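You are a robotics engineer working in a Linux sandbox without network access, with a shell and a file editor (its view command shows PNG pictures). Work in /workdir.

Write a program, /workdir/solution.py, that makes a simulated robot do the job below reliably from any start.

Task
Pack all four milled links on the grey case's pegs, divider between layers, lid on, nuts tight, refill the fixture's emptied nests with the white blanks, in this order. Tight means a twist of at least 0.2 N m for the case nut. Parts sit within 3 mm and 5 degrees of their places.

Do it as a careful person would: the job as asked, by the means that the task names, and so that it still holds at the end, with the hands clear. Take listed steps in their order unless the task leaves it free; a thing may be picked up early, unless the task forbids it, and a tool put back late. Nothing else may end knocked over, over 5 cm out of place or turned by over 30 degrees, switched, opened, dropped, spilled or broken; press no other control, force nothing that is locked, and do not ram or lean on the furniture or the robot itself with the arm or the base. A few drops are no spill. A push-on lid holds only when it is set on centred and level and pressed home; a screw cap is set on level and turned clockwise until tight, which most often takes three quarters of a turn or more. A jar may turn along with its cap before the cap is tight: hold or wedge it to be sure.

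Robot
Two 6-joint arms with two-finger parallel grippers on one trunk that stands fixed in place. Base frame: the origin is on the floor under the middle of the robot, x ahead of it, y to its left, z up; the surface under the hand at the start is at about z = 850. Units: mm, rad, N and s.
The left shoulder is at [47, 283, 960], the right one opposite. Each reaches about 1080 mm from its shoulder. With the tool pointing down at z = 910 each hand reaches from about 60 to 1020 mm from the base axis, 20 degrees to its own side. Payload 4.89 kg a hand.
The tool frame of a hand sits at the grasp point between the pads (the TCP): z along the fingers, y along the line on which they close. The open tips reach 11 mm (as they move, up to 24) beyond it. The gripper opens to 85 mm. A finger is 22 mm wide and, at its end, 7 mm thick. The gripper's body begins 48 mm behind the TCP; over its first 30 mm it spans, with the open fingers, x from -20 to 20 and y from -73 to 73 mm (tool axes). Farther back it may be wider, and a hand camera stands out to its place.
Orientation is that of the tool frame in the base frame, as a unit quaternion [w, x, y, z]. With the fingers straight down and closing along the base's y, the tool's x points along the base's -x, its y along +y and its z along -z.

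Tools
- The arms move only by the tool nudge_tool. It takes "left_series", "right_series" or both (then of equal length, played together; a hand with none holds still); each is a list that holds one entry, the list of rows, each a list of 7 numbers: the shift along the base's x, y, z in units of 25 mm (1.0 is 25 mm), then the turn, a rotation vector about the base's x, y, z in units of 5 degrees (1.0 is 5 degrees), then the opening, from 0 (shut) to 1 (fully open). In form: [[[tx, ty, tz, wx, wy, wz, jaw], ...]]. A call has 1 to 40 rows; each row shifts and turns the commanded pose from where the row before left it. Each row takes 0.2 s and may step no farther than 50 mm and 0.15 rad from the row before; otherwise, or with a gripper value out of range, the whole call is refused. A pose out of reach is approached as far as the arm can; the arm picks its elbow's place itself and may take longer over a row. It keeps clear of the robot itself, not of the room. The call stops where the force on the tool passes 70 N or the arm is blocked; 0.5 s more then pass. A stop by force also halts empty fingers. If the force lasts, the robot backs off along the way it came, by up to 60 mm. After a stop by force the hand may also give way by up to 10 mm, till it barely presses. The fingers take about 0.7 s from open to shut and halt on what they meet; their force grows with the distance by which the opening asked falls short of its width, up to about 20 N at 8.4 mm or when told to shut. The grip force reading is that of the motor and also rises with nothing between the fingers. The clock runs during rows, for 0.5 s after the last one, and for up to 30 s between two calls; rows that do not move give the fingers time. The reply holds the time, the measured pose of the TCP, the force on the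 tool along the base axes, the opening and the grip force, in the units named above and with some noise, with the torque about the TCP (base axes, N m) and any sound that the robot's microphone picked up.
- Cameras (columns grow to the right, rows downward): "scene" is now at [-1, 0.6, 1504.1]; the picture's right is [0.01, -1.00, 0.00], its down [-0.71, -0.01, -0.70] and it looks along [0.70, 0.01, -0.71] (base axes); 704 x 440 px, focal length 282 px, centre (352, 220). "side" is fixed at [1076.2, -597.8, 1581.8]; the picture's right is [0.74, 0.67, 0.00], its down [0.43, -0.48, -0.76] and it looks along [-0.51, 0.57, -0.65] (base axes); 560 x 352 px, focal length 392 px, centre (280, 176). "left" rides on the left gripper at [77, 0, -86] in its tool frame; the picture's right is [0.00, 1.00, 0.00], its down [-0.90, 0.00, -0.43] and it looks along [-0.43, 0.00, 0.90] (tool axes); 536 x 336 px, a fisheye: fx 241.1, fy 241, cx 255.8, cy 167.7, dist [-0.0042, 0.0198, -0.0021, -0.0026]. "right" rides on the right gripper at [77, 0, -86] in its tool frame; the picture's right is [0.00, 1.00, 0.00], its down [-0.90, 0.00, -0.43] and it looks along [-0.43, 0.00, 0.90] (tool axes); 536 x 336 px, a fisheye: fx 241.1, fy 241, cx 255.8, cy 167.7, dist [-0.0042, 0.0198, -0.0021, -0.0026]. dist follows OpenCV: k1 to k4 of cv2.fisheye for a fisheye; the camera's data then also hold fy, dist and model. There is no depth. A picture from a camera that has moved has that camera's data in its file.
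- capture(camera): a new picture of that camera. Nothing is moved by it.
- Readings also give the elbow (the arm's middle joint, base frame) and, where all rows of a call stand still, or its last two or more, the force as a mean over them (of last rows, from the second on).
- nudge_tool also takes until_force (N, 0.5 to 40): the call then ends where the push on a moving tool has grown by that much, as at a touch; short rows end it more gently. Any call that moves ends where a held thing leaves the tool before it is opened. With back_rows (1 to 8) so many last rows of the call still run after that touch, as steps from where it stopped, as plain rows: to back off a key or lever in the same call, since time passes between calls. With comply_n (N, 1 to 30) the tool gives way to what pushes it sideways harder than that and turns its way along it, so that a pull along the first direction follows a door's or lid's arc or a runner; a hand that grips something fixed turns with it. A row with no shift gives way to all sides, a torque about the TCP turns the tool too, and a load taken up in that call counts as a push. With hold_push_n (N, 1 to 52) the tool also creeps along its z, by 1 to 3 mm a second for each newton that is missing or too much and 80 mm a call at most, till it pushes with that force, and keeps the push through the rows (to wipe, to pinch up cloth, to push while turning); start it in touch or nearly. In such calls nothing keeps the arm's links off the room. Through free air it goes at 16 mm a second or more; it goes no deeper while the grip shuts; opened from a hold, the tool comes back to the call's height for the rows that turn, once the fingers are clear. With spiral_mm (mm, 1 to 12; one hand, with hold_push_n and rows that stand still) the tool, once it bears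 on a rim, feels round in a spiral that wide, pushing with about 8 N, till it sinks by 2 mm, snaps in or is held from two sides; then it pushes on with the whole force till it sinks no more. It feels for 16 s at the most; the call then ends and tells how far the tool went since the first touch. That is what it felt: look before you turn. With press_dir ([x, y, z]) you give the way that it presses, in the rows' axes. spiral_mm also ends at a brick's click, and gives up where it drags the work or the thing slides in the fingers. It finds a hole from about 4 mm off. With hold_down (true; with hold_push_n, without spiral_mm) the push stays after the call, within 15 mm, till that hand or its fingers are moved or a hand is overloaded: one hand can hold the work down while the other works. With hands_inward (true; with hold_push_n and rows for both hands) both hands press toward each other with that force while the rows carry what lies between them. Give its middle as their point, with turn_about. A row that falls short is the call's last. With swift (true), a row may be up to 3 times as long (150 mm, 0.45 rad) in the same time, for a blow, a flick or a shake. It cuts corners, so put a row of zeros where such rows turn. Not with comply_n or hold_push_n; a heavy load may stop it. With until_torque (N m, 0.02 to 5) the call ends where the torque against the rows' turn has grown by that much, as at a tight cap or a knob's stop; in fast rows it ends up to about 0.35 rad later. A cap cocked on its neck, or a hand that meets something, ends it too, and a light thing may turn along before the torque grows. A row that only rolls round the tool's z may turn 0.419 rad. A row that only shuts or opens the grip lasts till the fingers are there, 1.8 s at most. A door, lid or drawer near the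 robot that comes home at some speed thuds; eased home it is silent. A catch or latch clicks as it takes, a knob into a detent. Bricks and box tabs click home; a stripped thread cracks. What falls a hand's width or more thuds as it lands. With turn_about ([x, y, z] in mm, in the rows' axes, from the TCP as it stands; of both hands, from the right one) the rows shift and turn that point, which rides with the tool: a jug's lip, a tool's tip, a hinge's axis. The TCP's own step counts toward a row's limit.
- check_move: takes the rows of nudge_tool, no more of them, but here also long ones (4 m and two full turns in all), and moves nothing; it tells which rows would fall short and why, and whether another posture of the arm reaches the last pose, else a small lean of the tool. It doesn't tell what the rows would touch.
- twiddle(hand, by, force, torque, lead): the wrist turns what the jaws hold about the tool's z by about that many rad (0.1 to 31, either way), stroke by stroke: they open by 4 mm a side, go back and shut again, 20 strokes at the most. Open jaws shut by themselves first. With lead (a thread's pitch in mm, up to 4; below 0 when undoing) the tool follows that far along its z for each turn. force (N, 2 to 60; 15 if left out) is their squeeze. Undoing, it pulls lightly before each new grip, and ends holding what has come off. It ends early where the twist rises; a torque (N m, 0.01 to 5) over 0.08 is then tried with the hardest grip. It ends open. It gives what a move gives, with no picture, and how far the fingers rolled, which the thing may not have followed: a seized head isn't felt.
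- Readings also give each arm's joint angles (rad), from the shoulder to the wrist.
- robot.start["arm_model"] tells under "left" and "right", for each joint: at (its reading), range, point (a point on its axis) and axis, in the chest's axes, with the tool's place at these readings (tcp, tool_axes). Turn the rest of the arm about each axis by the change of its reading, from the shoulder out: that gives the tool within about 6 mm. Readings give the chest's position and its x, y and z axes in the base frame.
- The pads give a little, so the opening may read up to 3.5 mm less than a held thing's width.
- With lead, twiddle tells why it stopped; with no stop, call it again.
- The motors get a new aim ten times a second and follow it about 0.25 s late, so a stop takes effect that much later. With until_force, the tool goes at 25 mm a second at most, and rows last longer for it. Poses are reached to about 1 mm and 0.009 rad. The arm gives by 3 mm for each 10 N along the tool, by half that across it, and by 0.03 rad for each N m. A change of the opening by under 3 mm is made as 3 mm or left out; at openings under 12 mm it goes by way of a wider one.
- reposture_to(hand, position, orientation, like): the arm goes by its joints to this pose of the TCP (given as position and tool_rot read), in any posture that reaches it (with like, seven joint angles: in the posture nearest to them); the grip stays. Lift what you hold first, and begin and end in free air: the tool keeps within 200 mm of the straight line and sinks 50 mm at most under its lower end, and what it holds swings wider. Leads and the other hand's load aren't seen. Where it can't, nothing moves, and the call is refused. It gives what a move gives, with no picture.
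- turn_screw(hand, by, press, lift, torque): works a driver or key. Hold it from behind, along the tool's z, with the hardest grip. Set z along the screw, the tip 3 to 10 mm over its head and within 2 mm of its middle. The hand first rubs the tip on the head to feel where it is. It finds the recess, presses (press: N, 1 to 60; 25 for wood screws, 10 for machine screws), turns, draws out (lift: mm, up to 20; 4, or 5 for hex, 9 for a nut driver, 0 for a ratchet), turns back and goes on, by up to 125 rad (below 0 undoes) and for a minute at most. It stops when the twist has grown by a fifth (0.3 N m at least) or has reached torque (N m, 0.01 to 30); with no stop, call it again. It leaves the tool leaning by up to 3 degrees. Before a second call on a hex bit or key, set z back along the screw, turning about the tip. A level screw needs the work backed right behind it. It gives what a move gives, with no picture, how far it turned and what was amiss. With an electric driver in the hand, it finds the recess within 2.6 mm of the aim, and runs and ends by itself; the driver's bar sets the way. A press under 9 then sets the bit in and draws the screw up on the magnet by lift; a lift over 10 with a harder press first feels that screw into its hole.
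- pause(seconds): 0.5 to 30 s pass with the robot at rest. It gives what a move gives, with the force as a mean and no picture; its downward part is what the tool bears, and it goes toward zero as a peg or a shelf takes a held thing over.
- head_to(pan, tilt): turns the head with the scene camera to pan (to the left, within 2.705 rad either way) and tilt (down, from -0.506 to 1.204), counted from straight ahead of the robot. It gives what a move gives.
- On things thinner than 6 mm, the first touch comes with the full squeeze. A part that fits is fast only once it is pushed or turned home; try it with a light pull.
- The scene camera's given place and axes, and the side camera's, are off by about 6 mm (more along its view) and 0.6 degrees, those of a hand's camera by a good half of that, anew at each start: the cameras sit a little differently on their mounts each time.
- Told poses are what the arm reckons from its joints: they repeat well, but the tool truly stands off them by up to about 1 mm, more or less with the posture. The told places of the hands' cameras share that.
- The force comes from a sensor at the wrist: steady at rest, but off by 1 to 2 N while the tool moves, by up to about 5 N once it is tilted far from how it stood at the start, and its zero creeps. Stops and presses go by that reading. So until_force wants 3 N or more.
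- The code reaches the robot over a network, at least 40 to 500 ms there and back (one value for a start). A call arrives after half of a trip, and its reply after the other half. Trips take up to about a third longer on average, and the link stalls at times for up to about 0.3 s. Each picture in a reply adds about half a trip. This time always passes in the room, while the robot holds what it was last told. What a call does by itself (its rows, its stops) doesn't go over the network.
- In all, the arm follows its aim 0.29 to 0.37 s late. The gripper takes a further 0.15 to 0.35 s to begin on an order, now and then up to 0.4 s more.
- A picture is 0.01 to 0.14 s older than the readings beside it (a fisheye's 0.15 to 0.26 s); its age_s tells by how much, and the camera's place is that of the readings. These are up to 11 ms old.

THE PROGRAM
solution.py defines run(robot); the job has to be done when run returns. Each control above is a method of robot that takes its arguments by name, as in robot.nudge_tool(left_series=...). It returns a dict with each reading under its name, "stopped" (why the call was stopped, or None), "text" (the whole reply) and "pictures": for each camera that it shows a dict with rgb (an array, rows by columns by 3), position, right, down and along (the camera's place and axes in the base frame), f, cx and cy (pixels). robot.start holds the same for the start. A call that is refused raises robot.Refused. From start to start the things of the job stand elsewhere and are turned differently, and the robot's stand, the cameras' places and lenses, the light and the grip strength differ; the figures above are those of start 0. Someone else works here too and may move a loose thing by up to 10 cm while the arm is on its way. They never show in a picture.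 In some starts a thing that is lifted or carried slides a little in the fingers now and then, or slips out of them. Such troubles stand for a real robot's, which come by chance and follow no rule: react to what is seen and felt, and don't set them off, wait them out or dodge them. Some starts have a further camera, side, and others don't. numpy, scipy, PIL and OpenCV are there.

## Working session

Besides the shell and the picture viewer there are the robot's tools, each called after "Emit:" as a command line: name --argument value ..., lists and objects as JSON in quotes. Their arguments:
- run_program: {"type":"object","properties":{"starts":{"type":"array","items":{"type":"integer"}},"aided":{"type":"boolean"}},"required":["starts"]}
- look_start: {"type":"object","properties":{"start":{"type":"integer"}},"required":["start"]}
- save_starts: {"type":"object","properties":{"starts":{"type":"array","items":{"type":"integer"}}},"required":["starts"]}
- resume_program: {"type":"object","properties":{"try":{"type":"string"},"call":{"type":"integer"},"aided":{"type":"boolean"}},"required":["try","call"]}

Start 0 reads:
t: 0.0
left_position: [505.7, 241.3, 1168.9]
left_tool_rot: [0.0, 0.0, 1.0, 0.0]
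left_wrist_force: [0.0, 0.0, 0.0]
left_torque: [0.0, 0.0, 0.0]
left_gripper_width: 85.3
left_grasp_force: 0.2
left_joint angles: [0.098, -0.07, 0.0, 1.573, 1.501, 1.569, 0.098]
left_elbow: [29.0, 415.8, 1384.1]
right_position: [456.2, -130.3, 1186.8]
right_tool_rot: [0.002, 0.0, 1.0, 0.0]
right_wrist_force: [0.0, 0.0, 0.0]
right_torque: [0.0, 0.0, 0.0]
right_gripper_width: 85.3
right_grasp_force: 0.1
right_joint angles: [0.354, -0.042, 0.0, 1.501, 1.461, 1.571, 0.356]
right_elbow: [40.8, -419.9, 1385.1]
chest position: [-0.0, 0.2, 960.0]
chest axes: [[1.0, 0.0, 0.0], [0.0, 1.0, 0.0], [0.0, 0.0, 1.0]]
head pan, tilt: [0.007, 0.794]
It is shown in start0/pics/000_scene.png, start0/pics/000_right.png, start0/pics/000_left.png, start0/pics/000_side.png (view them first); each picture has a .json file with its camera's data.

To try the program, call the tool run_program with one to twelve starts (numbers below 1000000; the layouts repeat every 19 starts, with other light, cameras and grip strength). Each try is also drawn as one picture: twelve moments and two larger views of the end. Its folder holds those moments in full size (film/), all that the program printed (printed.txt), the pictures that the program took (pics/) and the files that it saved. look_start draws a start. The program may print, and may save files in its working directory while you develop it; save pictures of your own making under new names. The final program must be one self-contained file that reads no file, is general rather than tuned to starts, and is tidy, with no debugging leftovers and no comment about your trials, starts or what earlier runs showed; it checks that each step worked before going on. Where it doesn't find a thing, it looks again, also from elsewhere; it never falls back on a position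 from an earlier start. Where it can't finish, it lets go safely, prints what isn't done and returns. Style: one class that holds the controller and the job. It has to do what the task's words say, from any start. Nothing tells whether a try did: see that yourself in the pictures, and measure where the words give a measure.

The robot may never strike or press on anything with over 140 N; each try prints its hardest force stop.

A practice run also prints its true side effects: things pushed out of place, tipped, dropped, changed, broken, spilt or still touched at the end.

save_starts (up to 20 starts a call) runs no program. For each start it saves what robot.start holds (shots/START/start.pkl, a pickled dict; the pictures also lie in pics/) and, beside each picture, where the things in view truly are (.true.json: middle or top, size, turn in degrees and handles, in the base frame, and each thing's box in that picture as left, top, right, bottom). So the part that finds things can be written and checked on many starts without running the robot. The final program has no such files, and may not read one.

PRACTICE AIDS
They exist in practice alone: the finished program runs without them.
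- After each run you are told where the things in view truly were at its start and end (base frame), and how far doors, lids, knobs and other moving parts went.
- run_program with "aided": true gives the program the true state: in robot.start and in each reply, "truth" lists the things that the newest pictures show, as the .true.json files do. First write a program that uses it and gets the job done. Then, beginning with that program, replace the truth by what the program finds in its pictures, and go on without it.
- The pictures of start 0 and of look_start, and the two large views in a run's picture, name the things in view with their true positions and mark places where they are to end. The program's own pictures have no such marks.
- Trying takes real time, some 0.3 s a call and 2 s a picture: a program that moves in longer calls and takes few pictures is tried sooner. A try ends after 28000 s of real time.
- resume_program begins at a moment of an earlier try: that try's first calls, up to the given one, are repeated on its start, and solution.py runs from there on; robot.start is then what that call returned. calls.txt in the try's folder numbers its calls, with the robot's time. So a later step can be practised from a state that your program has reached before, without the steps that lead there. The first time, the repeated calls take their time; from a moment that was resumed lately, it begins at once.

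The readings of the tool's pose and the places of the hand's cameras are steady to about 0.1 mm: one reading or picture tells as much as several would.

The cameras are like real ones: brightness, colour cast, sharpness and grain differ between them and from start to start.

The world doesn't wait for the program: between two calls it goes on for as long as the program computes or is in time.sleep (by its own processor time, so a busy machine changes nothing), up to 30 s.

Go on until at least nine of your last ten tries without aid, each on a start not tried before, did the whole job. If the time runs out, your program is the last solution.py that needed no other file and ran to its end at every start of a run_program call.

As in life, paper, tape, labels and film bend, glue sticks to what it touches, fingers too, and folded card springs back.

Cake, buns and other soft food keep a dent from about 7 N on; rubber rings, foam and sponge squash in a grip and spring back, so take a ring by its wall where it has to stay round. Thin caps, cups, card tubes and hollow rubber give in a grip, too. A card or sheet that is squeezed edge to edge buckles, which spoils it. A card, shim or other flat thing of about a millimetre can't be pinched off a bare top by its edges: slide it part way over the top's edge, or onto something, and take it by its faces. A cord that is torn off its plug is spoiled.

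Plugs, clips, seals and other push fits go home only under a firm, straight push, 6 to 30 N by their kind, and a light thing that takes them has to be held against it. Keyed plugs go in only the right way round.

```bash
cd /workdir; ls -laR . | head -50; cat start0/pics/*.json; nproc; free -g; python3 -c "import cv2, numpy, scipy; print(cv2.__version__, numpy.__version__, scipy.__version__)"
```

```text
.:
total 16
drwxr-xr-x  4 agent agent 4096 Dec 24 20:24 .
drwxr-xr-x 22 root  root  4096 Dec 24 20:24 ..
drwxr-xr-x  2 agent agent 4096 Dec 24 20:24 pics
drwxr-xr-x  3 agent agent 4096 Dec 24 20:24 start0

./pics:
total 8
drwxr-xr-x 2 agent agent 4096 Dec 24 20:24 .
drwxr-xr-x 4 agent agent 4096 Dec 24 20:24 ..

./start0:
total 12
drwxr-xr-x 3 agent agent 4096 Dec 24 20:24 .
drwxr-xr-x 4 agent agent 4096 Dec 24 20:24 ..
drwxr-xr-x 2 agent agent 4096 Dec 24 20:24 pics

./start0/pics:
total 1336
drwxr-xr-x 2 agent agent   4096 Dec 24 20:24 .
drwxr-xr-x 3 agent agent   4096 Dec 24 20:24 ..
-rw-r--r-- 1 agent agent    271 Jan  1  1970 000_left.json
-rw-r--r-- 1 agent agent 227044 Jan  1  1970 000_left.png
-rw-r--r-- 1 agent agent    270 Jan  1  1970 000_right.json
-rw-r--r-- 1 agent agent 266123 Jan  1  1970 000_right.png
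-rw-r--r-- 1 agent agent    190 Jan  1  1970 000_scene.json
-rw-r--r-- 1 agent agent 471304 Jan  1  1970 000_scene.png
-rw-r--r-- 1 agent agent    197 Jan  1  1970 000_side.json
-rw-r--r-- 1 agent agent 371808 Jan  1  1970 000_side.png
{"position": [429.1, 241.4, 1255.6], "right": [-0.001, 1.0, -0.0004], "down": [0.9024, 0.0011, 0.4308], "along": [0.4308, 0.0001, -0.9024], "f": 241.1, "cx": 255.8, "cy": 167.7, "fy": 241.0, "dist": [-0.0042, 0.0198, -0.0021, -0.0026], "model": "fisheye", "age_s": 0.188}{"position": [378.6, -131.0, 1273.1], "right": [-0.0008, 1.0, 0.0011], "down": [0.901, 0.0003, 0.4338], "along": [0.4338, 0.0013, -0.901], "f": 241.1, "cx": 255.8, "cy": 167.7, "fy": 241.0, "dist": [-0.0042, 0.0198, -0.0021, -0.0026], "model": "fisheye", "age_s": 0.226}{"position": [-1.0, 0.6, 1504.1], "right": [0.0074, -1.0, 0.0], "down": [-0.7135, -0.0053, -0.7007], "along": [0.7007, 0.0052, -0.7135], "f": 282.4, "cx": 352.0, "cy": 220.0, "age_s": 0.036}{"position": [1076.2, -597.8, 1581.8], "right": [0.7448, 0.6673, 0.0], "down": [0.4336, -0.4839, -0.7601], "along": [-0.5072, 0.5661, -0.6498], "f": 392.5, "cx": 280.0, "cy": 176.0, "age_s": 0.035}2
               total        used        free      shared  buff/cache   available
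Mem:               3           0           3           0           0           3
Swap:              0           0           0
4.12.0 2.3.5 1.16.1
```

View /workdir/start0/pics/000_scene.png

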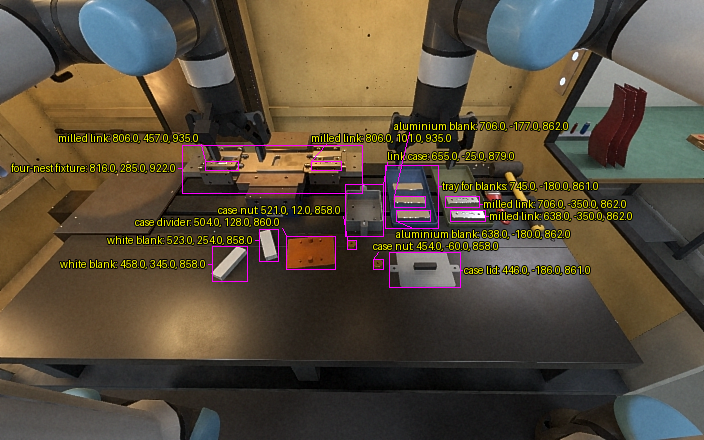

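View /workdir/start0/pics/000_right.png

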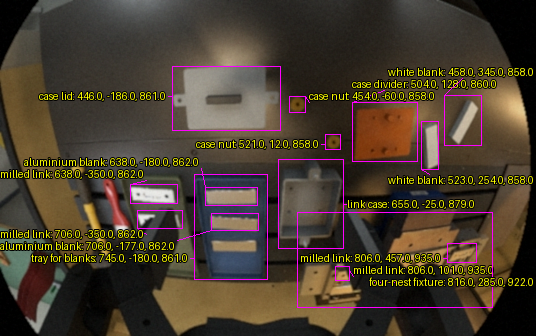

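View /workdir/start0/pics/000_left.png

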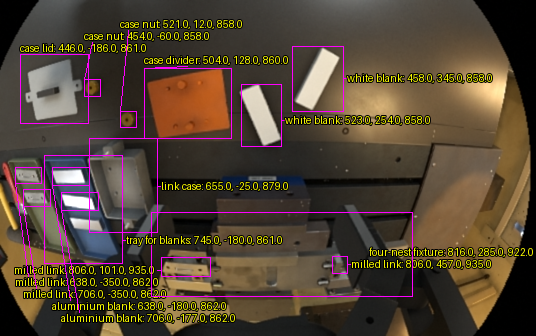

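View /workdir/start0/pics/000_side.png

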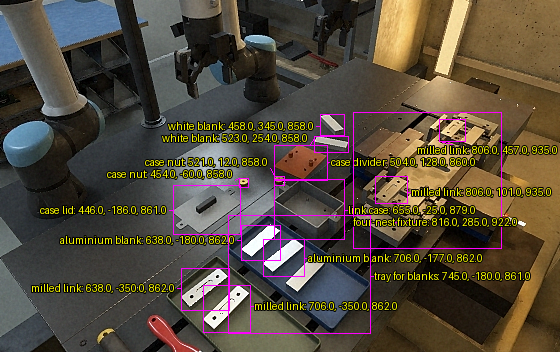

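Emit:
save_starts --starts '[0,1,2,3,4,5,6,7,8,9,10,11,12,13,14,15,16,17,18]'

```text
shots/0: start.pkl, pics/000_scene.true.json, pics/000_right.true.json, pics/000_left.true.json, pics/000_side.true.json
shots/1: start.pkl, pics/000_scene.true.json, pics/000_right.true.json, pics/000_left.true.json, pics/000_side.true.json
shots/2: start.pkl, pics/000_scene.true.json, pics/000_right.true.json, pics/000_left.true.json, pics/000_side.true.json
shots/3: start.pkl, pics/000_scene.true.json, pics/000_right.true.json, pics/000_left.true.json, pics/000_side.true.json
shots/4: start.pkl, pics/000_scene.true.json, pics/000_right.true.json, pics/000_left.true.json, pics/000_side.true.json
shots/5: start.pkl, pics/000_scene.true.json, pics/000_right.true.json, pics/000_left.true.json, pics/000_side.true.json
shots/6: start.pkl, pics/000_scene.true.json, pics/000_right.true.json, pics/000_left.true.json, pics/000_side.true.json
shots/7: start.pkl, pics/000_scene.true.json, pics/000_right.true.json, pics/000_left.true.json, pics/000_side.true.json
shots/8: start.pkl, pics/000_scene.true.json, pics/000_right.true.json, pics/000_left.true.json, pics/000_side.true.json
shots/9: start.pkl, pics/000_scene.true.json, pics/000_right.true.json, pics/000_left.true.json, pics/000_side.true.json
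shots/10: start.pkl, pics/000_scene.true.json, pics/000_right.true.json, pics/000_left.true.json, pics/000_side.true.json
shots/11: start.pkl, pics/000_scene.true.json, pics/000_right.true.json, pics/000_left.true.json, pics/000_side.true.json
shots/12: start.pkl, pics/000_scene.true.json, pics/000_right.true.json, pics/000_left.true.json, pics/000_side.true.json
shots/13: start.pkl, pics/000_scene.true.json, pics/000_right.true.json, pics/000_left.true.json, pics/000_side.true.json
shots/14: start.pkl, pics/000_scene.true.json, pics/000_right.true.json, pics/000_left.true.json, pics/000_side.true.json
shots/15: start.pkl, pics/000_scene.true.json, pics/000_right.true.json, pics/000_left.true.json, pics/000_side.true.json
shots/16: start.pkl, pics/000_scene.true.json, pics/000_right.true.json, pics/000_left.true.json, pics/000_side.true.json
shots/17: start.pkl, pics/000_scene.true.json, pics/000_right.true.json, pics/000_left.true.json, pics/000_side.true.json
shots/18: start.pkl, pics/000_scene.true.json, pics/000_right.true.json, pics/000_left.true.json, pics/000_side.true.json
```

```bash
cd /workdir; ls shots/0 shots/0/pics; cat shots/0/pics/000_scene.true.json; python3 -c "
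import pickle
s=pickle.load(open('shots/0/start.pkl','rb'))
for k,v in s.items():
    if k=='pictures':
        for c,p in v.items(): print(c,{a:(b if a!='rgb' else b.shape) for a,b in p.items()})
    else: print(k,repr(v))
"
```

```text
shots/0:
pics
start.pkl

shots/0/pics:
000_left.json
000_left.png
000_left.true.json
000_right.json
000_right.png
000_right.true.json
000_scene.json
000_scene.png
000_scene.true.json
000_side.json
000_side.png
000_side.true.json
{"time_s": 0.0, "things": [{"name": "milled link", "centre": [806.0, 101.0, 935.0], "size": [32.0, 100.0, 16.0], "yaw": 0.0, "tilt": 0, "foot_top_z": [927.0, 943.0], "box": [311, 161, 341, 170]}, {"name": "milled link", "centre": [806.0, 457.0, 935.0], "size": [32.0, 100.0, 16.0], "yaw": 0.0, "tilt": 0, "foot_top_z": [927.0, 943.0], "box": [205, 161, 238, 170]}, {"name": "milled link", "centre": [638.0, -350.0, 862.0], "size": [32.0, 100.0, 16.0], "yaw": -2.0, "tilt": 0, "foot_top_z": [854.0, 870.0], "box": [450, 210, 485, 221]}, {"name": "milled link", "centre": [706.0, -350.0, 862.0], "size": [32.0, 100.0, 16.0], "yaw": 3.0, "tilt": 0, "foot_top_z": [854.0, 870.0], "box": [445, 196, 479, 207]}, {"name": "case divider", "centre": [504.0, 128.0, 860.0], "size": [134.0, 104.0, 20.0], "yaw": 97.0, "tilt": 0, "foot_top_z": [850.0, 870.0], "box": [286, 236, 335, 269]}, {"name": "case lid", "centre": [446.0, -186.0, 861.0], "size": [188.0, 112.0, 22.0], "yaw": -90.0, "tilt": 0, "foot_top_z": [850.0, 872.0], "box": [389, 252, 460, 287]}, {"name": "case nut", "centre": [454.0, -60.0, 858.0], "size": [26.0, 26.0, 16.0], "yaw": -12.0, "tilt": 0, "foot_top_z": [850.0, 866.0], "box": [373, 259, 383, 269]}, {"name": "case nut", "centre": [521.0, 12.0, 858.0], "size": [26.0, 26.0, 16.0], "yaw": -14.0, "tilt": 0, "foot_top_z":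 [850.0, 866.0], "box": [347, 240, 356, 249]}, {"name": "white blank", "centre": [523.0, 254.0, 858.0], "size": [32.0, 100.0, 16.0], "yaw": -67.0, "tilt": 0, "foot_top_z": [850.0, 866.0], "box": [259, 229, 278, 261]}, {"name": "white blank", "centre": [458.0, 345.0, 858.0], "size": [32.0, 100.0, 16.0], "yaw": 66.0, "tilt": 0, "foot_top_z": [850.0, 866.0], "box": [212, 246, 247, 281]}, {"name": "aluminium blank", "centre": [638.0, -180.0, 862.0], "size": [32.0, 100.0, 16.0], "yaw": 2.0, "tilt": 0, "foot_top_z": [854.0, 870.0], "box": [396, 210, 430, 221]}, {"name": "link case", "centre": [655.0, -25.0, 879.0], "size": [186.0, 112.0, 59.0], "yaw": 0.0, "tilt": 0, "foot_top_z": [850.0, 909.0], "box": [345, 184, 383, 236]}, {"name": "four-nest fixture", "centre": [816.0, 285.0, 922.0], "size": [216.0, 610.0, 57.0], "yaw": 0.0, "tilt": 0, "foot_top_z": [894.0, 951.0], "box": [182, 145, 362, 193]}, {"name": "aluminium blank", "centre": [706.0, -177.0, 862.0], "size": [32.0, 100.0, 16.0], "yaw": -3.0, "tilt": 0, "foot_top_z": [854.0, 870.0], "box": [394, 196, 425, 207]}, {"name": "tray for blanks", "centre": [745.0, -180.0, 861.0], "size": [300.0, 140.0, 22.0], "yaw": 0.0, "tilt": 0, "foot_top_z": [850.0, 872.0], "box": [385, 165, 438, 228]}]}stopped None
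text 't: 0.0\nleft_position: [505.7, 241.3, 1168.9]\nleft_tool_rot: [0.0, 0.0, 1.0, 0.0]\nleft_wrist_force: [0.0, 0.0, 0.0]\nleft_torque: [0.0, 0.0, 0.0]\nleft_gripper_width: 85.3\nleft_grasp_force: 0.2\nleft_joint angles: [0.098, -0.07, 0.0, 1.573, 1.501, 1.569, 0.098]\nleft_elbow: [29.0, 415.8, 1384.1]\nright_position: [456.2, -130.3, 1186.8]\nright_tool_rot: [0.002, 0.0, 1.0, 0.0]\nright_wrist_force: [0.0, 0.0, 0.0]\nright_torque: [0.0, 0.0, 0.0]\nright_gripper_width: 85.3\nright_grasp_force: 0.1\nright_joint angles: [0.354, -0.042, 0.0, 1.501, 1.461, 1.571, 0.356]\nright_elbow: [40.8, -419.9, 1385.1]\nchest position: [-0.0, 0.2, 960.0]\nchest axes: [[1.0, 0.0, 0.0], [0.0, 1.0, 0.0], [0.0, 0.0, 1.0]]\nhead pan, tilt: [0.007, 0.794]'
t 0.0
left_position [505.7, 241.3, 1168.9]
left_tool_rot [0.0, 0.0, 1.0, 0.0]
left_wrist_force [0.0, 0.0, 0.0]
left_torque [0.0, 0.0, 0.0]
left_gripper_width 85.3
left_grasp_force 0.2
left_joint angles [0.098, -0.07, 0.0, 1.573, 1.501, 1.569, 0.098]
left_elbow [29.0, 415.8, 1384.1]
right_position [456.2, -130.3, 1186.8]
right_tool_rot [0.002, 0.0, 1.0, 0.0]
right_wrist_force [0.0, 0.0, 0.0]
right_torque [0.0, 0.0, 0.0]
right_gripper_width 85.3
right_grasp_force 0.1
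right_joint angles [0.354, -0.042, 0.0, 1.501, 1.461, 1.571, 0.356]
right_elbow [40.8, -419.9, 1385.1]
chest position [-0.0, 0.2, 960.0]
chest axes [[1.0, 0.0, 0.0], [0.0, 1.0, 0.0], [0.0, 0.0, 1.0]]
head pan, tilt [0.007, 0.794]
scene {'position': array([-1.0000e+00,  6.0000e-01,  1.5041e+03]), 'right': array([ 0.0074, -1.    ,  0.    ]), 'down': array([-0.7135, -0.0053, -0.7007]), 'along': array([ 0.7007,  0.0052, -0.7135]), 'f': 282.4, 'cx': 352.0, 'cy': 220.0, 'age_s': 0.036, 'rgb': (440, 704, 3)}
right {'position': array([ 378.6, -131. , 1273.1]), 'right': array([-8.0e-04,  1.0e+00,  1.1e-03]), 'down': array([9.010e-01, 3.000e-04, 4.338e-01]), 'along': array([ 0.4338,  0.0013, -0.901 ]), 'f': 241.1, 'cx': 255.8, 'cy': 167.7, 'fy': 241.0, 'dist': array([-0.0042,  0.0198, -0.0021, -0.0026]), 'model': 'fisheye', 'age_s': 0.226, 'rgb': (336, 536, 3)}
left {'position': array([ 429.1,  241.4, 1255.6]), 'right': array([-1.e-03,  1.e+00, -4.e-04]), 'down': array([0.9024, 0.0011, 0.4308]), 'along': array([ 4.308e-01,  1.000e-04, -9.024e-01]), 'f': 241.1, 'cx': 255.8, 'cy': 167.7, 'fy': 241.0, 'dist': array([-0.0042,  0.0198, -0.0021, -0.0026]), 'model': 'fisheye', 'age_s': 0.188, 'rgb': (336, 536, 3)}
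side {'position': array([1076.2, -597.8, 1581.8]), 'right': array([0.7448, 0.6673, 0.    ]), 'down': array([ 0.4336, -0.4839, -0.7601]), 'along': array([-0.5072,  0.5661, -0.6498]), 'f': 392.5, 'cx': 280.0, 'cy': 176.0, 'age_s': 0.035, 'rgb': (352, 560, 3)}
arm_model {'left': {'at': [0.09756, -0.07069, 0.0, 1.57237, 1.50116, 1.56992, 0.09791], 'range': [[-2.96706, 2.96706], [-1.65806, 1.95477], [0.0, 0.0], [0.03491, 2.86234], [-1.15192, 4.76475], [-2.96706, 2.96706], [-3.05433, 3.05433]], 'point': [[60.0, 420.0, 0.0], [46.5, 282.7, 0.0], [46.5, 282.7, 0.0], [29.5, 416.0, 423.9], [418.7, 377.8, 451.0], [406.3, 251.4, 451.0], [505.7, 241.6, 350.9]], 'axis': [[0.0, 0.0, -1.0], [0.0975, 0.9952, 0.0], [0.0, 0.0, 0.0], [0.0975, 0.9952, 0.0], [-0.0975, -0.9952, 0.0], [0.9952, -0.0975, -0.0005], [0.0006, 0.0008, 1.0]], 'slides': [False, False, False, False, False, False, False], 'tcp': [505.7, 241.5, 208.9], 'tool_axes': [[-1.0, -0.0003, 0.0006], [-0.0003, 1.0, -0.0008], [-0.0006, -0.0008, -1.0]]}, 'right': {'at': [0.355, -0.04276, 0.0, 1.50116, 1.46136, 1.57097, 0.35517], 'range': [[-2.96706, 2.96706], [-1.65806, 1.95477], [0.0, 0.0], [0.03491, 2.86234], [-1.15192, 4.76475], [-2.96706, 2.96706], [-3.05433, 3.05433]], 'point': [[60.0, -420.0, 0.0], [12.0, -290.6, 0.0], [12.0, -290.6, 0.0], [40.6, -419.7, 424.6], [405.8, -284.3, 468.5], [361.7, -165.3, 468.5], [455.7, -130.4, 368.8]], 'axis': [[0.0, 0.0, 1.0], [-0.3476, 0.9376, 0.0], [0.0, 0.0, 0.0], [-0.3476, 0.9376, 0.0], [0.3476, -0.9376, 0.0], [-0.9376, -0.3476, -0.0029], [0.0028, 0.0008, -1.0]], 'slides': [False, False, False, False, False, False, False], 'tcp': [456.1, -130.3, 226.8], 'tool_axes': [[-1.0, 0.0002, -0.0028], [0.0002, 1.0, 0.0008], [0.0028, 0.0008, -1.0]]}}
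```

```bash
cd /workdir; cat > lay.py <<'E'
import json,glob,pickle
for s in range(19):
    th={}
    for f in glob.glob(f'shots/{s}/pics/*.true.json'):
        for t in json.load(open(f))['things']:
            th[(t['name'],tuple(t['centre']))]=t
    st=pickle.load(open(f'shots/{s}/start.pkl','rb'))
    print('==',s,list(st['pictures']),st['left_position'],st['right_position'],st['chest position'],st['head pan, tilt'])
    for k in sorted(th):
        t=th[k]; print('   ',t['name'],t['centre'],t['yaw'], {a:b for a,b in t.items() if a not in('name','centre','yaw','size','tilt','foot_top_z','box')} or '')
E
python3 lay.py
```

```text
== 0 ['scene', 'right', 'left', 'side'] [505.7, 241.3, 1168.9] [456.2, -130.3, 1186.8] [-0.0, 0.2, 960.0] [0.007, 0.794]
    aluminium blank [638.0, -180.0, 862.0] 2.0 
    aluminium blank [706.0, -177.0, 862.0] -3.0 
    case divider [504.0, 128.0, 860.0] 97.0 
    case lid [446.0, -186.0, 861.0] -90.0 
    case nut [454.0, -60.0, 858.0] -12.0 
    case nut [521.0, 12.0, 858.0] -14.0 
    four-nest fixture [816.0, 285.0, 922.0] 0.0 
    link case [655.0, -25.0, 879.0] 0.0 
    milled link [638.0, -350.0, 862.0] -2.0 
    milled link [706.0, -350.0, 862.0] 3.0 
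    milled link [806.0, 101.0, 935.0] 0.0 
    milled link [806.0, 457.0, 935.0] 0.0 
    tray for blanks [745.0, -180.0, 861.0] 0.0 
    white blank [458.0, 345.0, 858.0] 66.0 
    white blank [523.0, 254.0, 858.0] -67.0 
== 1 ['scene', 'right', 'left', 'side'] [576.2, 317.2, 1147.6] [456.7, -127.2, 1231.3] [-0.1, 0.2, 960.0] [-0.052, 0.757]
    aluminium blank [688.0, -230.0, 862.0] 2.0 
    aluminium blank [915.0, 407.0, 935.0] 0.0 
    case divider [545.0, 80.0, 860.0] 94.0 
    case lid [560.0, -295.0, 861.0] 89.0 
    case nut [519.0, -40.0, 858.0] 146.0 
    case nut [554.0, -113.0, 858.0] -37.0 
    four-nest fixture [866.0, 235.0, 922.0] 0.0 
    link case [705.0, -75.0, 879.0] 0.0 
    milled link [688.0, -400.0, 862.0] -2.0 
    milled link [756.0, -400.0, 862.0] 3.0 
    milled link [856.0, 51.0, 935.0] 0.0 
    milled link [856.0, 407.0, 935.0] 0.0 Traceback (most recent call last):
  File "/workdir/lay.py", line 10, in <module>
    t=th[k]; print('   ',t['name'],t['centre'],t['yaw'], {a:b for a,b in t.items() if a not in('name','centre','yaw','size','tilt','foot_top_z','box')} or '')
                                               ~^^^^^^^
KeyError: 'yaw'
```

```bash
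cd /workdir; mkdir -p v; python3 -c "
import cv2,numpy as np
ims=[cv2.imread(f'shots/{s}/pics/000_scene.png') for s in range(19)]
print([i.shape for i in ims])
ims=[cv2.resize(i[110:330,130:580],None,fx=1.4,fy=1.4,interpolation=cv2.INTER_CUBIC) for i in ims]
ims.append(ims[0]*0)
cv2.imwrite('v/a.png',np.vstack([np.hstack(ims[r*3:r*3+3]) for r in range(3)]))
cv2.imwrite('v/b.png',np.vstack([np.hstack(ims[9+r*3:9+r*3+3]) for r in range(3)]))
"
```

```text
[(440, 704, 3), (440, 704, 3), (440, 704, 3), (440, 704, 3), (440, 704, 3), (440, 704, 3), (440, 704, 3), (440, 704, 3), (440, 704, 3), (440, 704, 3), (440, 704, 3), (440, 704, 3), (440, 704, 3), (440, 704, 3), (440, 704, 3), (440, 704, 3), (440, 704, 3), (440, 704, 3), (440, 704, 3)]
```

```bash
cd /workdir; cat > lay.py <<'E'
import json,glob,pickle
for s in range(19):
    th={}
    for f in glob.glob(f'shots/{s}/pics/*.true.json'):
        for t in json.load(open(f))['things']:
            th[(t['name'],tuple(t.get('centre',t.get('top',[]))))]=t
    st=pickle.load(open(f'shots/{s}/start.pkl','rb'))
    print('==',s,list(st['pictures'])[3:],st['left_position'],st['right_position'],st['head pan, tilt'])
    by={}
    for k in sorted(th):
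        t=th[k]
        by.setdefault(t['name'],[]).append(str([int(x) for x in k[1]]+[t.get('yaw')]).replace(' ','')+str({a:b for a,b in t.items() if a not in('name','centre','yaw','size','tilt','foot_top_z','box')} or ''))
    print('  ','; '.join(n.split()[-1][:4]+('W' if 'white' in n else '')+' '+' '.join(v) for n,v in by.items()))
E
python3 lay.py
```

```text
== 0 ['side'] [505.7, 241.3, 1168.9] [456.2, -130.3, 1186.8] [0.007, 0.794]
   blan [638,-180,862,2.0] [706,-177,862,-3.0]; divi [504,128,860,97.0]; lid [446,-186,861,-90.0]; nut [454,-60,858,-12.0] [521,12,858,-14.0]; fixt [816,285,922,0.0]; case [655,-25,879,0.0]; link [638,-350,862,-2.0] [706,-350,862,3.0] [806,101,935,0.0] [806,457,935,0.0]; blan [745,-180,861,0.0]; blanW [458,345,858,66.0] [523,254,858,-67.0]
== 1 ['side'] [576.2, 317.2, 1147.6] [456.7, -127.2, 1231.3] [-0.052, 0.757]
   blan [688,-230,862,2.0] [915,407,935,0.0]; divi [545,80,860,94.0]; lid [560,-295,861,89.0]; nut [519,-40,858,146.0] [554,-113,858,-37.0]; fixt [866,235,922,0.0]; case [705,-75,879,0.0]; link [688,-400,862,-2.0] [756,-400,862,3.0] [856,51,935,0.0] [856,407,935,0.0]; guar [756,598,1343,None]{'handles': [[673.0, 580.0, 1332.0]], 'moves': 'turns', 'axis': [0.0, 0.0, -1.0], 'pivot': [770.0, 725.0, 1417.0], 'now': 0.0, 'shut_open': [0.0, 100.0]}; blanW [555,188,858,95.0] [574,301,858,63.0]
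== 2 ['side'] [477.4, 293.9, 1235.1] [462.4, -107.4, 1199.4] [0.003, 0.789]
   blan [638,-180,862,2.0] [706,-177,862,-3.0]; divi [484,129,860,105.0]; lid [506,-249,861,85.0]; nut [492,2,858,28.0] [519,-84,858,-20.0]; case [655,-25,879,0.0]; link [638,-350,862,-2.0] [706,-350,862,3.0] [806,101,935,0.0] [806,457,935,0.0]; guar [706,648,1343,None]{'handles': [[623.0, 630.0, 1332.0]], 'moves': 'turns', 'axis': [0.0, 0.0, -1.0], 'pivot': [720.0, 775.0, 1417.0], 'now': 0.0, 'shut_open': [0.0, 100.0]}; blanW [467,324,858,96.0] [493,259,858,103.0]
== 3 ['side'] [496.3, 260.0, 1219.5] [517.3, -216.3, 1145.1] [-0.131, 0.74]
   blan [738,-280,862,2.0] [806,-277,862,-3.0]; divi [598,36,860,101.0]; lid [593,-322,861,78.0]; nut [545,-111,858,10.0] [592,-122,858,-14.0]; case [755,-125,879,0.0]; link [738,-450,862,-2.0] [806,-450,862,3.0] [906,1,935,0.0] [906,357,935,0.0]; guar [806,548,1343,None]{'handles': [[723.0, 530.0, 1332.0]], 'moves': 'turns', 'axis': [0.0, 0.0, -1.0], 'pivot': [820.0, 675.0, 1417.0], 'now': 0.0, 'shut_open': [0.0, 100.0]}; blan [845,-280,861,0.0]; blanW [566,149,858,88.0] [584,236,858,86.0]
== 4 ['side'] [499.4, 331.4, 1236.7] [534.6, -169.4, 1155.8] [-0.017, 0.777]
   blan [688,-180,862,2.0] [756,-177,862,-3.0] [824,-180,862,1.0]; divi [564,135,860,106.0]; lid [483,-186,861,100.0]; nut [506,18,858,-30.0] [572,3,858,-16.0]; case [705,-25,879,0.0]; link [688,-350,862,-2.0] [756,-350,862,3.0] [856,101,935,0.0] [856,457,935,0.0]; guar [756,648,1343,None]{'handles': [[673.0, 630.0, 1332.0]], 'moves': 'turns', 'axis': [0.0, 0.0, -1.0], 'pivot': [770.0, 775.0, 1417.0], 'now': 0.0, 'shut_open': [0.0, 100.0]}; blan [795,-180,861,0.0]; blanW [553,268,858,86.0] [563,330,858,96.0]
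== 5 ['side'] [516.6, 216.5, 1194.1] [520.8, -207.3, 1208.3] [-0.061, 0.735]
   blan [688,-280,862,2.0] [756,-277,862,-3.0]; divi [572,31,860,-31.0]; lid [538,-311,861,95.0]; nut [519,-86,858,6.0] [523,-146,858,30.0]; case [705,-125,879,0.0]; link [688,-450,862,-2.0] [756,-450,862,3.0] [856,1,935,0.0] [856,357,935,0.0]; guar [756,548,1343,None]{'handles': [[673.0, 530.0, 1332.0]], 'moves': 'turns', 'axis': [0.0, 0.0, -1.0], 'pivot': [770.0, 675.0, 1417.0], 'now': 0.0, 'shut_open': [0.0, 100.0]}; blanW [526,265,858,74.0] [550,155,858,90.0]
== 6 ['side'] [597.4, 453.5, 1176.7] [469.8, -61.2, 1183.2] [0.08, 0.679]
   blan [738,-130,862,2.0] [965,507,935,0.0]; divi [622,182,860,90.0]; lid [613,-175,861,91.0]; nut [586,-34,858,-4.0] [608,27,858,-46.0]; fixt [916,335,922,0.0]; case [755,25,879,0.0]; link [738,-300,862,-2.0] [806,-300,862,3.0] [906,151,935,0.0] [906,507,935,0.0]; guar [806,698,1343,None]{'handles': [[723.0, 680.0, 1332.0]], 'moves': 'turns', 'axis': [0.0, 0.0, -1.0], 'pivot': [820.0, 825.0, 1417.0], 'now': 0.0, 'shut_open': [0.0, 100.0]}; blanW [598,378,858,92.0] [606,302,858,106.0]
== 7 ['side'] [435.6, 186.9, 1230.7] [519.4, -210.6, 1174.1] [0.019, 0.815]
   blan [638,-280,862,2.0] [706,-277,862,-3.0] [774,-280,862,1.0]; divi [512,28,860,96.0]; lid [412,-255,861,97.0]; nut [415,-85,858,4.0] [462,-114,858,22.0]; case [655,-125,879,0.0]; link [638,-450,862,-2.0] [706,-450,862,3.0] [806,1,935,0.0] [806,357,935,0.0]; blan [745,-280,861,0.0]; blanW [469,153,858,107.0] [512,255,858,116.0]
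== 8 ['side'] [433.6, 191.1, 1227.4] [421.3, -217.8, 1254.1] [-0.054, 0.744]
   divi [532,20,860,93.0]; lid [534,-307,861,88.0]; nut [493,-145,858,17.0] [574,-95,858,-7.0]; link [688,-450,862,-2.0] [756,-450,862,3.0] [856,1,935,0.0] [856,357,935,0.0]; blanW [510,217,858,65.0] [573,138,858,81.0]
== 9 ['side'] [519.1, 213.8, 1151.9] [441.0, -173.6, 1254.0] [-0.03, 0.766]
   divi [543,70,860,84.0]; lid [497,-237,861,68.0]; nut [477,-46,858,-17.0] [530,-94,858,17.0]; fixt [866,235,922,0.0]; case [705,-75,879,0.0]; link [688,-400,862,-2.0] [756,-400,862,3.0] [856,51,935,0.0] [856,407,935,0.0]; blanW [520,282,858,54.0] [557,202,858,93.0]
== 10 ['side'] [458.8, 322.3, 1196.0] [458.1, -123.8, 1205.2] [0.07, 0.763]
   blan [638,-180,862,2.0] [706,-177,862,-3.0]; divi [516,125,860,100.0]; lid [478,-215,861,89.0]; nut [472,11,858,105.0] [477,-56,858,-28.0]; case [655,-25,879,0.0]; link [638,-350,862,-2.0] [706,-350,862,3.0] [806,101,935,0.0] [806,457,935,0.0]; guar [706,648,1343,None]{'handles': [[623.0, 630.0, 1332.0]], 'moves': 'turns', 'axis': [0.0, 0.0, -1.0], 'pivot': [720.0, 775.0, 1417.0], 'now': 0.0, 'shut_open': [0.0, 100.0]}; blanW [500,272,858,90.0] [509,361,858,71.0]
== 11 ['side'] [584.3, 424.7, 1187.1] [382.3, -67.8, 1214.9] [0.003, 0.796]
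   blan [865,457,935,0.0]; divi [521,119,860,94.0]; lid [495,-225,861,91.0]; nut [457,20,858,-3.0] [478,-48,858,-30.0]; fixt [816,285,922,0.0]; case [655,-25,879,0.0]; link [638,-350,862,-2.0] [706,-350,862,3.0] [806,101,935,0.0] [806,457,935,0.0]; guar [706,648,1343,None]{'handles': [[623.0, 630.0, 1332.0]], 'moves': 'turns', 'axis': [0.0, 0.0, -1.0], 'pivot': [720.0, 775.0, 1417.0], 'now': 0.0, 'shut_open': [0.0, 100.0]}; blanW [465,360,858,-55.0] [487,249,858,85.0]
== 12 ['side'] [510.9, 230.3, 1197.8] [453.4, -138.0, 1223.6] [0.01, 0.733]
   blan [688,-230,862,2.0]; divi [562,87,860,88.0]; lid [554,-288,861,79.0]; nut [524,-68,858,29.0] [534,-128,858,91.0]; case [705,-75,879,0.0]; link [688,-400,862,-2.0] [756,-400,862,3.0] [856,51,935,0.0] [856,407,935,0.0]; blanW [557,204,858,-106.0] [575,293,858,76.0]
== 13 ['side'] [544.8, 130.8, 1152.8] [547.8, -247.1, 1174.5] [-0.131, 0.787]
   blan [638,-330,862,2.0] [706,-327,862,-3.0] [774,-330,862,1.0]; divi [501,-24,860,84.0]; lid [479,-355,861,126.0]; nut [493,-190,858,-23.0] [517,-140,858,-18.0]; fixt [816,135,922,0.0]; case [655,-175,879,0.0]; link [638,-500,862,-2.0] [706,-500,862,3.0] [806,-49,935,0.0] [806,307,935,0.0]; blan [745,-330,861,0.0]; blanW [492,98,858,106.0] [493,221,858,99.0]
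== 14 ['side'] [553.2, 279.0, 1205.6] [545.0, -130.6, 1156.3] [0.066, 0.737]
   blan [688,-180,862,2.0] [756,-177,862,-3.0] [824,-180,862,1.0]; divi [546,140,860,91.0]; lid [527,-186,861,98.0]; nut [492,24,858,-116.0] [561,-25,858,-3.0]; fixt [866,285,922,0.0]; case [705,-25,879,0.0]; link [688,-350,862,-2.0] [756,-350,862,3.0] [856,101,935,0.0] [856,457,935,0.0]; blan [795,-180,861,0.0]; blanW [491,323,858,78.0] [511,253,858,85.0]
== 15 ['side'] [461.2, 110.8, 1166.7] [435.1, -187.7, 1251.1] [-0.091, 0.775]
   divi [553,-12,860,92.0]; lid [437,-263,861,94.0]; nut [512,-130,858,-3.0] [550,-198,858,-6.0]; link [688,-500,862,-2.0] [756,-500,862,3.0] [856,-49,935,0.0] [856,307,935,0.0]; blanW [554,214,858,161.0] [560,101,858,82.0]
== 16 ['side'] [481.0, 288.3, 1254.7] [382.7, -66.0, 1212.5] [0.044, 0.78]
   blan [638,-180,862,2.0]; divi [484,121,860,92.0]; lid [476,-221,861,74.0]; nut [509,-68,858,9.0] [512,10,858,2.0]; case [655,-25,879,0.0]; link [638,-350,862,-2.0] [706,-350,862,3.0] [806,101,935,0.0] [806,457,935,0.0]; guar [706,648,1343,None]{'handles': [[623.0, 630.0, 1332.0]], 'moves': 'turns', 'axis': [0.0, 0.0, -1.0], 'pivot': [720.0, 775.0, 1417.0], 'now': 0.0, 'shut_open': [0.0, 100.0]}; blanW [458,251,858,79.0] [515,346,858,90.0]
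== 17 ['side'] [534.6, 170.7, 1184.1] [500.6, -253.8, 1235.6] [-0.044, 0.738]
   blan [688,-280,862,2.0]; divi [564,39,860,103.0]; lid [533,-311,861,100.0]; nut [486,-127,858,11.0] [518,-76,858,36.0]; fixt [866,185,922,0.0]; case [705,-125,879,0.0]; link [688,-450,862,-2.0] [756,-450,862,3.0] [856,1,935,0.0] [856,357,935,0.0]; blanW [513,153,858,-97.0] [572,247,858,85.0]
== 18 ['side'] [496.4, 258.5, 1239.4] [581.7, -243.2, 1168.1] [-0.129, 0.737]
   blan [738,-280,862,2.0] [806,-277,862,-3.0] [874,-280,862,1.0]; divi [617,23,860,91.0]; lid [578,-320,861,93.0]; nut [538,-95,858,-24.0] [597,-79,858,12.0]; case [755,-125,879,0.0]; link [738,-450,862,-2.0] [806,-450,862,3.0] [906,1,935,0.0] [906,357,935,0.0]; guar [806,548,1343,None]{'handles': [[723.0, 530.0, 1332.0]], 'moves': 'turns', 'axis': [0.0, 0.0, -1.0], 'pivot': [820.0, 675.0, 1417.0], 'now': 0.0, 'shut_open': [0.0, 100.0]}; blan [845,-280,861,0.0]; blanW [594,137,858,91.0] [614,260,858,71.0]
```

View /workdir/v/a.png

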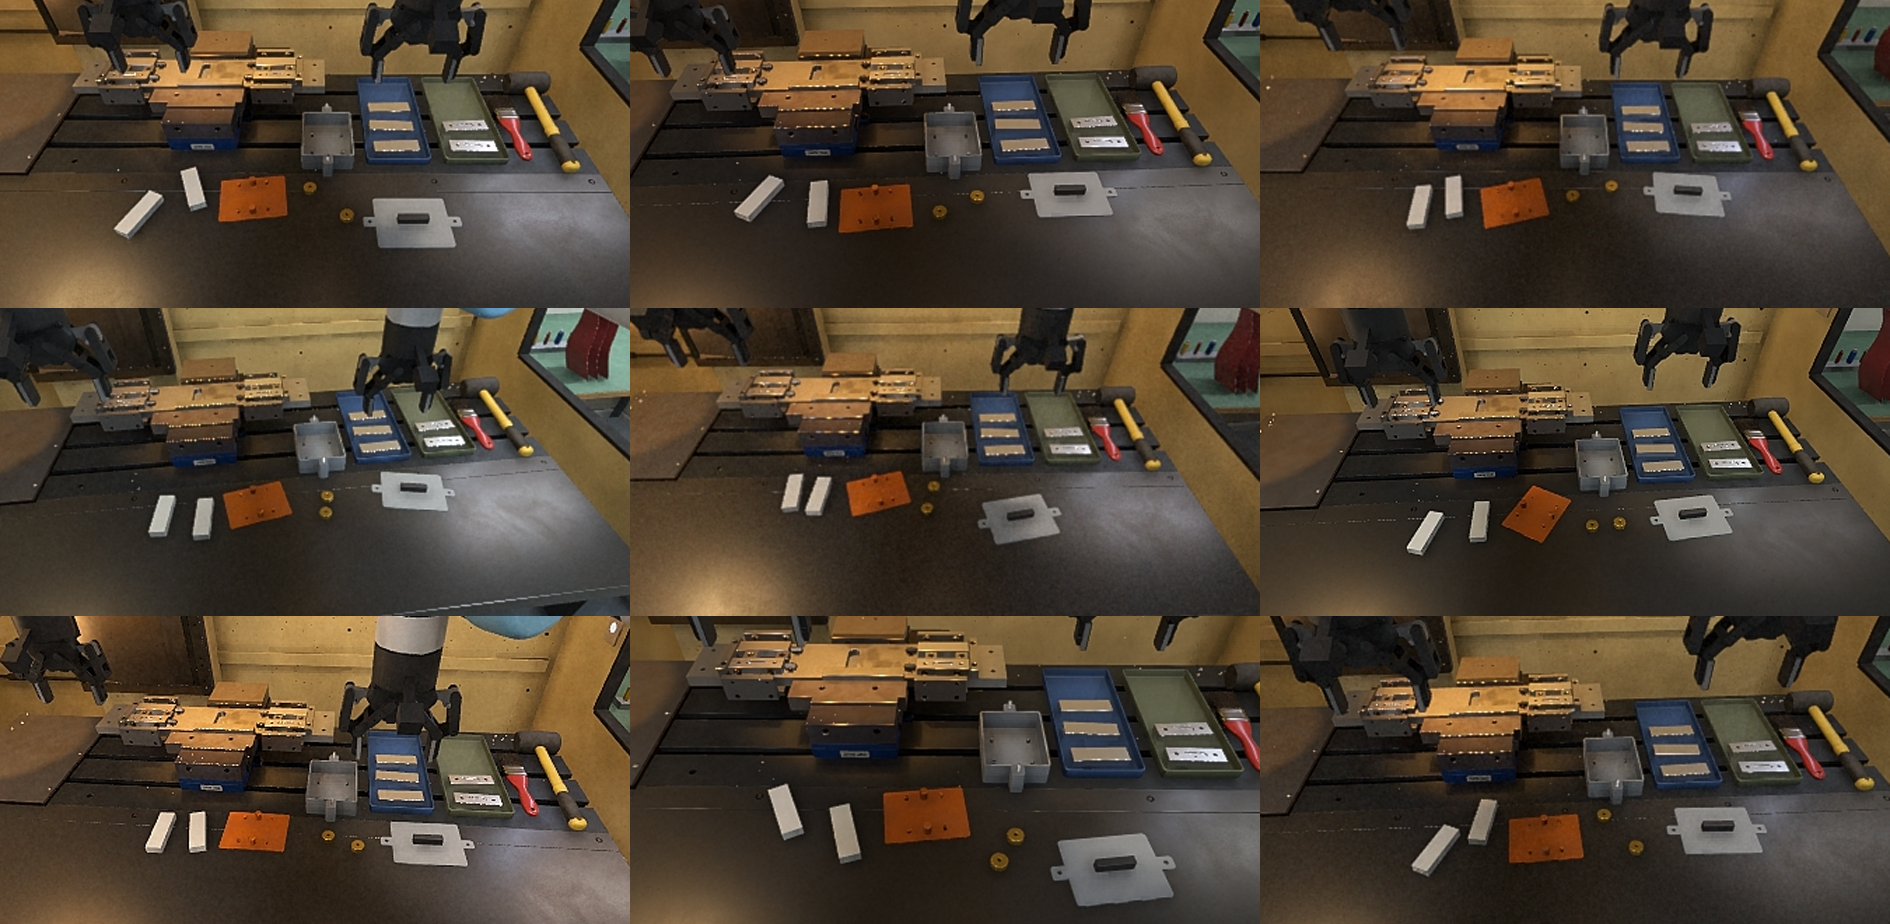

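View /workdir/v/b.png

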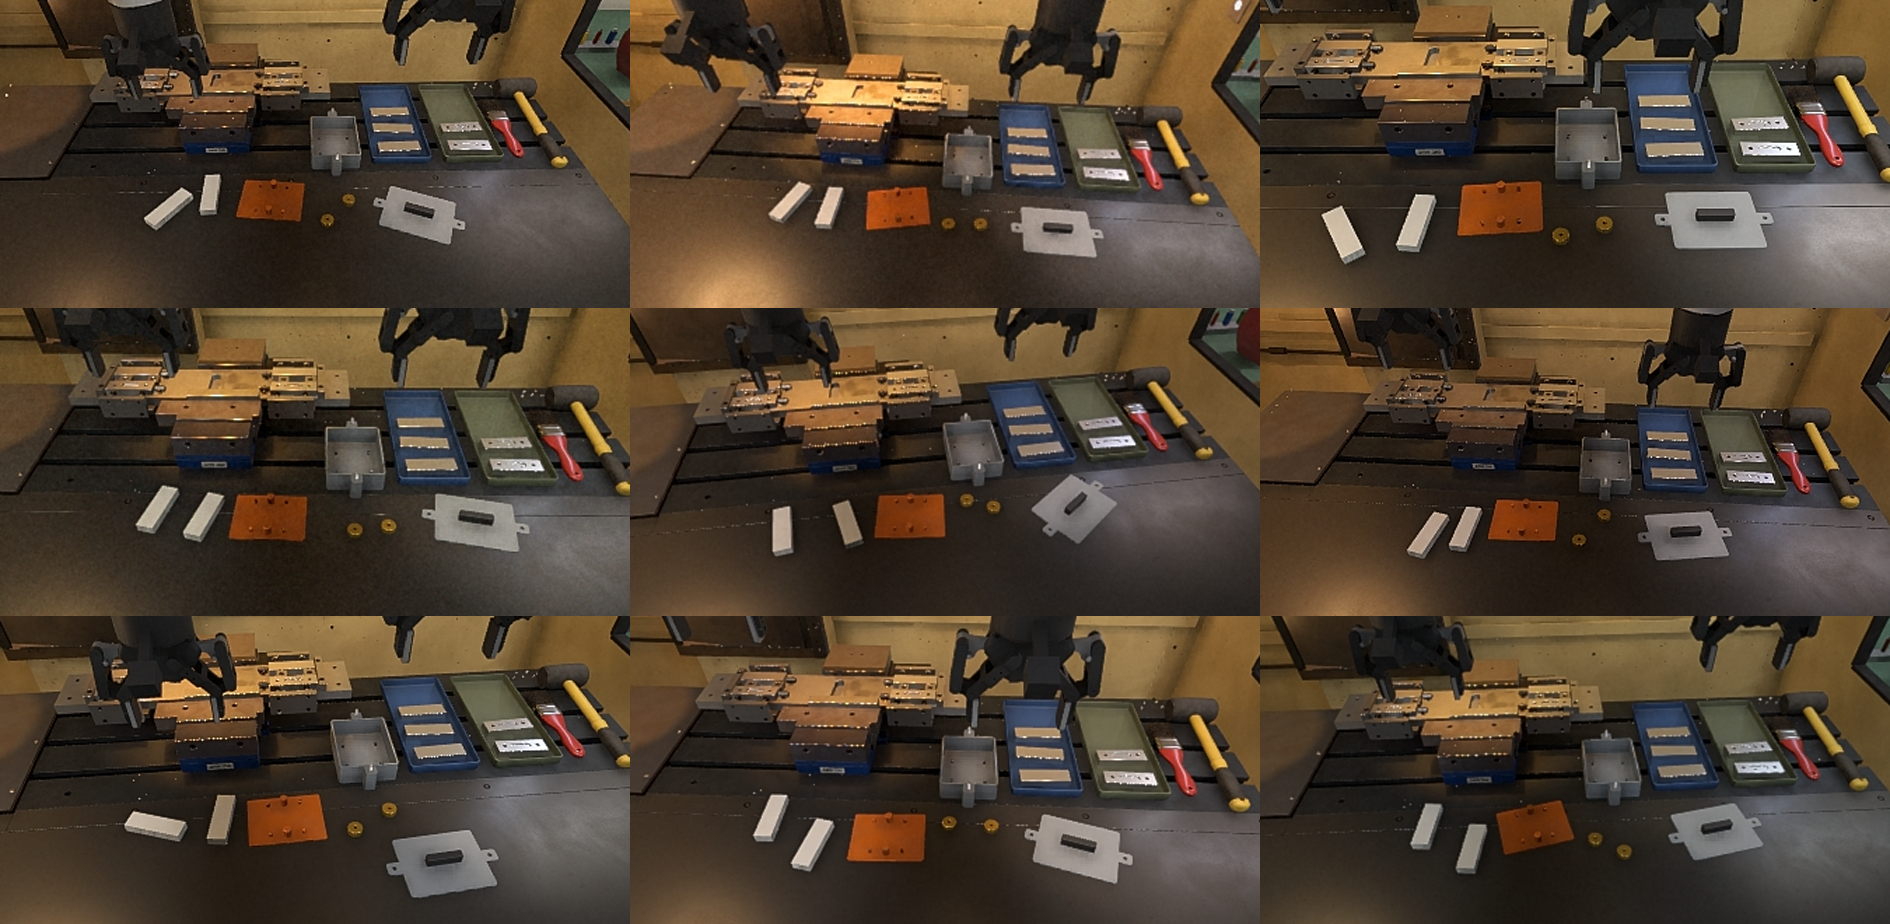

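```bash
cd /workdir; cat > base.py <<'E'
import numpy as np, pickle
from scipy.spatial.transform import Rotation as Rot
DOWN=np.array([[-1.,0,0],[0,1,0],[0,0,-1]])
def Rz(d): return Rot.from_euler('z',d,degrees=True).as_matrix()
def Ry(d): return Rot.from_euler('y',d,degrees=True).as_matrix()
def Rx(d): return Rot.from_euler('x',d,degrees=True).as_matrix()
class B:
    def __init__(s,robot):
        s.r=robot; s.last=dict(robot.start); s.p={}; s.R={}; s.jaw={}; s.n=0; s.log=[]
        for h in('left','right'):
            s.sync(h); s.jaw[h]=min(1,s.last[h+'_gripper_width']/85)
    def sync(s,h):
        s.p[h]=np.array(s.last[h+'_position'],float); q=s.last[h+'_tool_rot']
        s.R[h]=Rot.from_quat([q[1],q[2],q[3],q[0]]).as_matrix()
    def go(s,h,p=None,R=None,jaw=None,step=40,still=0,show=False,**kw):
        p=s.p[h] if p is None else np.array(p,float); R=s.R[h] if R is None else R
        jaw=s.jaw[h] if jaw is None else jaw
        d=p-s.p[h]; w=Rot.from_matrix(R@s.R[h].T).as_rotvec()
        n=int(max(1,np.ceil(np.linalg.norm(d)/step),np.ceil(np.linalg.norm(w)/0.14)))
        rows=[list(d/n/25)+list(np.degrees(w)/n/5)+[jaw]]*n+[[0]*6+[jaw]]*still
        rows=[[float(x) for x in r] for r in rows]
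        for i in range(0,len(rows),40):
            r=s.r.nudge_tool(**{h+'_series':[rows[i:i+40]]},**kw); s.last.update(r)
        s.p[h]=p; s.R[h]=R; s.jaw[h]=jaw
        print(h,'go',np.round(p,1),'->',r[h+'_position'],r[h+'_wrist_force'],r[h+'_gripper_width'],r[h+'_grasp_force'],r['stopped'],list(r.get('pictures',{})))
        if show: print(r['text'])
        if r['stopped']: s.sync(h)
        return r
    def shot(s,h,name):
        r=s.r.capture(camera=h)
        pickle.dump(dict(r,last={k:v for k,v in s.last.items() if k!='pictures'}),open(f'{name}.pkl','wb'))
        return r
E
cat base.py > solution.py; cat >> solution.py <<'E'
def run(robot):
    b=B(robot)
    b.go('right',[640,-25,1040],DOWN,still=2,show=True); r=b.shot('right','case_hi'); print(r['text'], list(r))
    b.go('right',[660,-25,950],DOWN,still=2); b.shot('right','case_lo')
    b.go('right',[655,-25,950],Rz(90)@DOWN,still=2); b.shot('right','case_lo90')
    b.go('right',[655,-25,1000],DOWN,still=2)
    b.go('right',[680,-350,1000],DOWN,still=2); b.shot('right','tray_hi')
    b.go('right',[670,-350,910],DOWN,still=2); b.shot('right','tray_lo')
    b.go('right',[670,-350,1000],DOWN)
    b.go('right',[470,-186,930],DOWN,still=2); b.shot('right','lid')
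    b.go('right',[454,-60,890],DOWN,still=2); b.shot('right','nut')
    b.go('right',[450,-250,1100],DOWN)
    b.go('left',[520,128,920],DOWN,still=2); b.shot('left','div')
    b.go('left',[520,128,1050],DOWN,still=2)
    b.go('left',[830,101,1050],DOWN,still=2); b.shot('left','fixR_hi')
    b.go('left',[830,101,985],DOWN,still=2); b.shot('left','fixR_lo')
    b.go('left',[806,101,985],Rz(-90)@DOWN,still=2); b.shot('left','fixR_lo90')
    b.go('left',[800,280,1100],DOWN,still=2); b.shot('left','fix')
    b.go('left',[830,457,1050],DOWN,still=2); b.shot('left','fixL_hi')
    b.go('left',[830,457,985],DOWN,still=2); b.shot('left','fixL_lo')
    b.shot('scene','scene')
E
```

```text
(no output)
```

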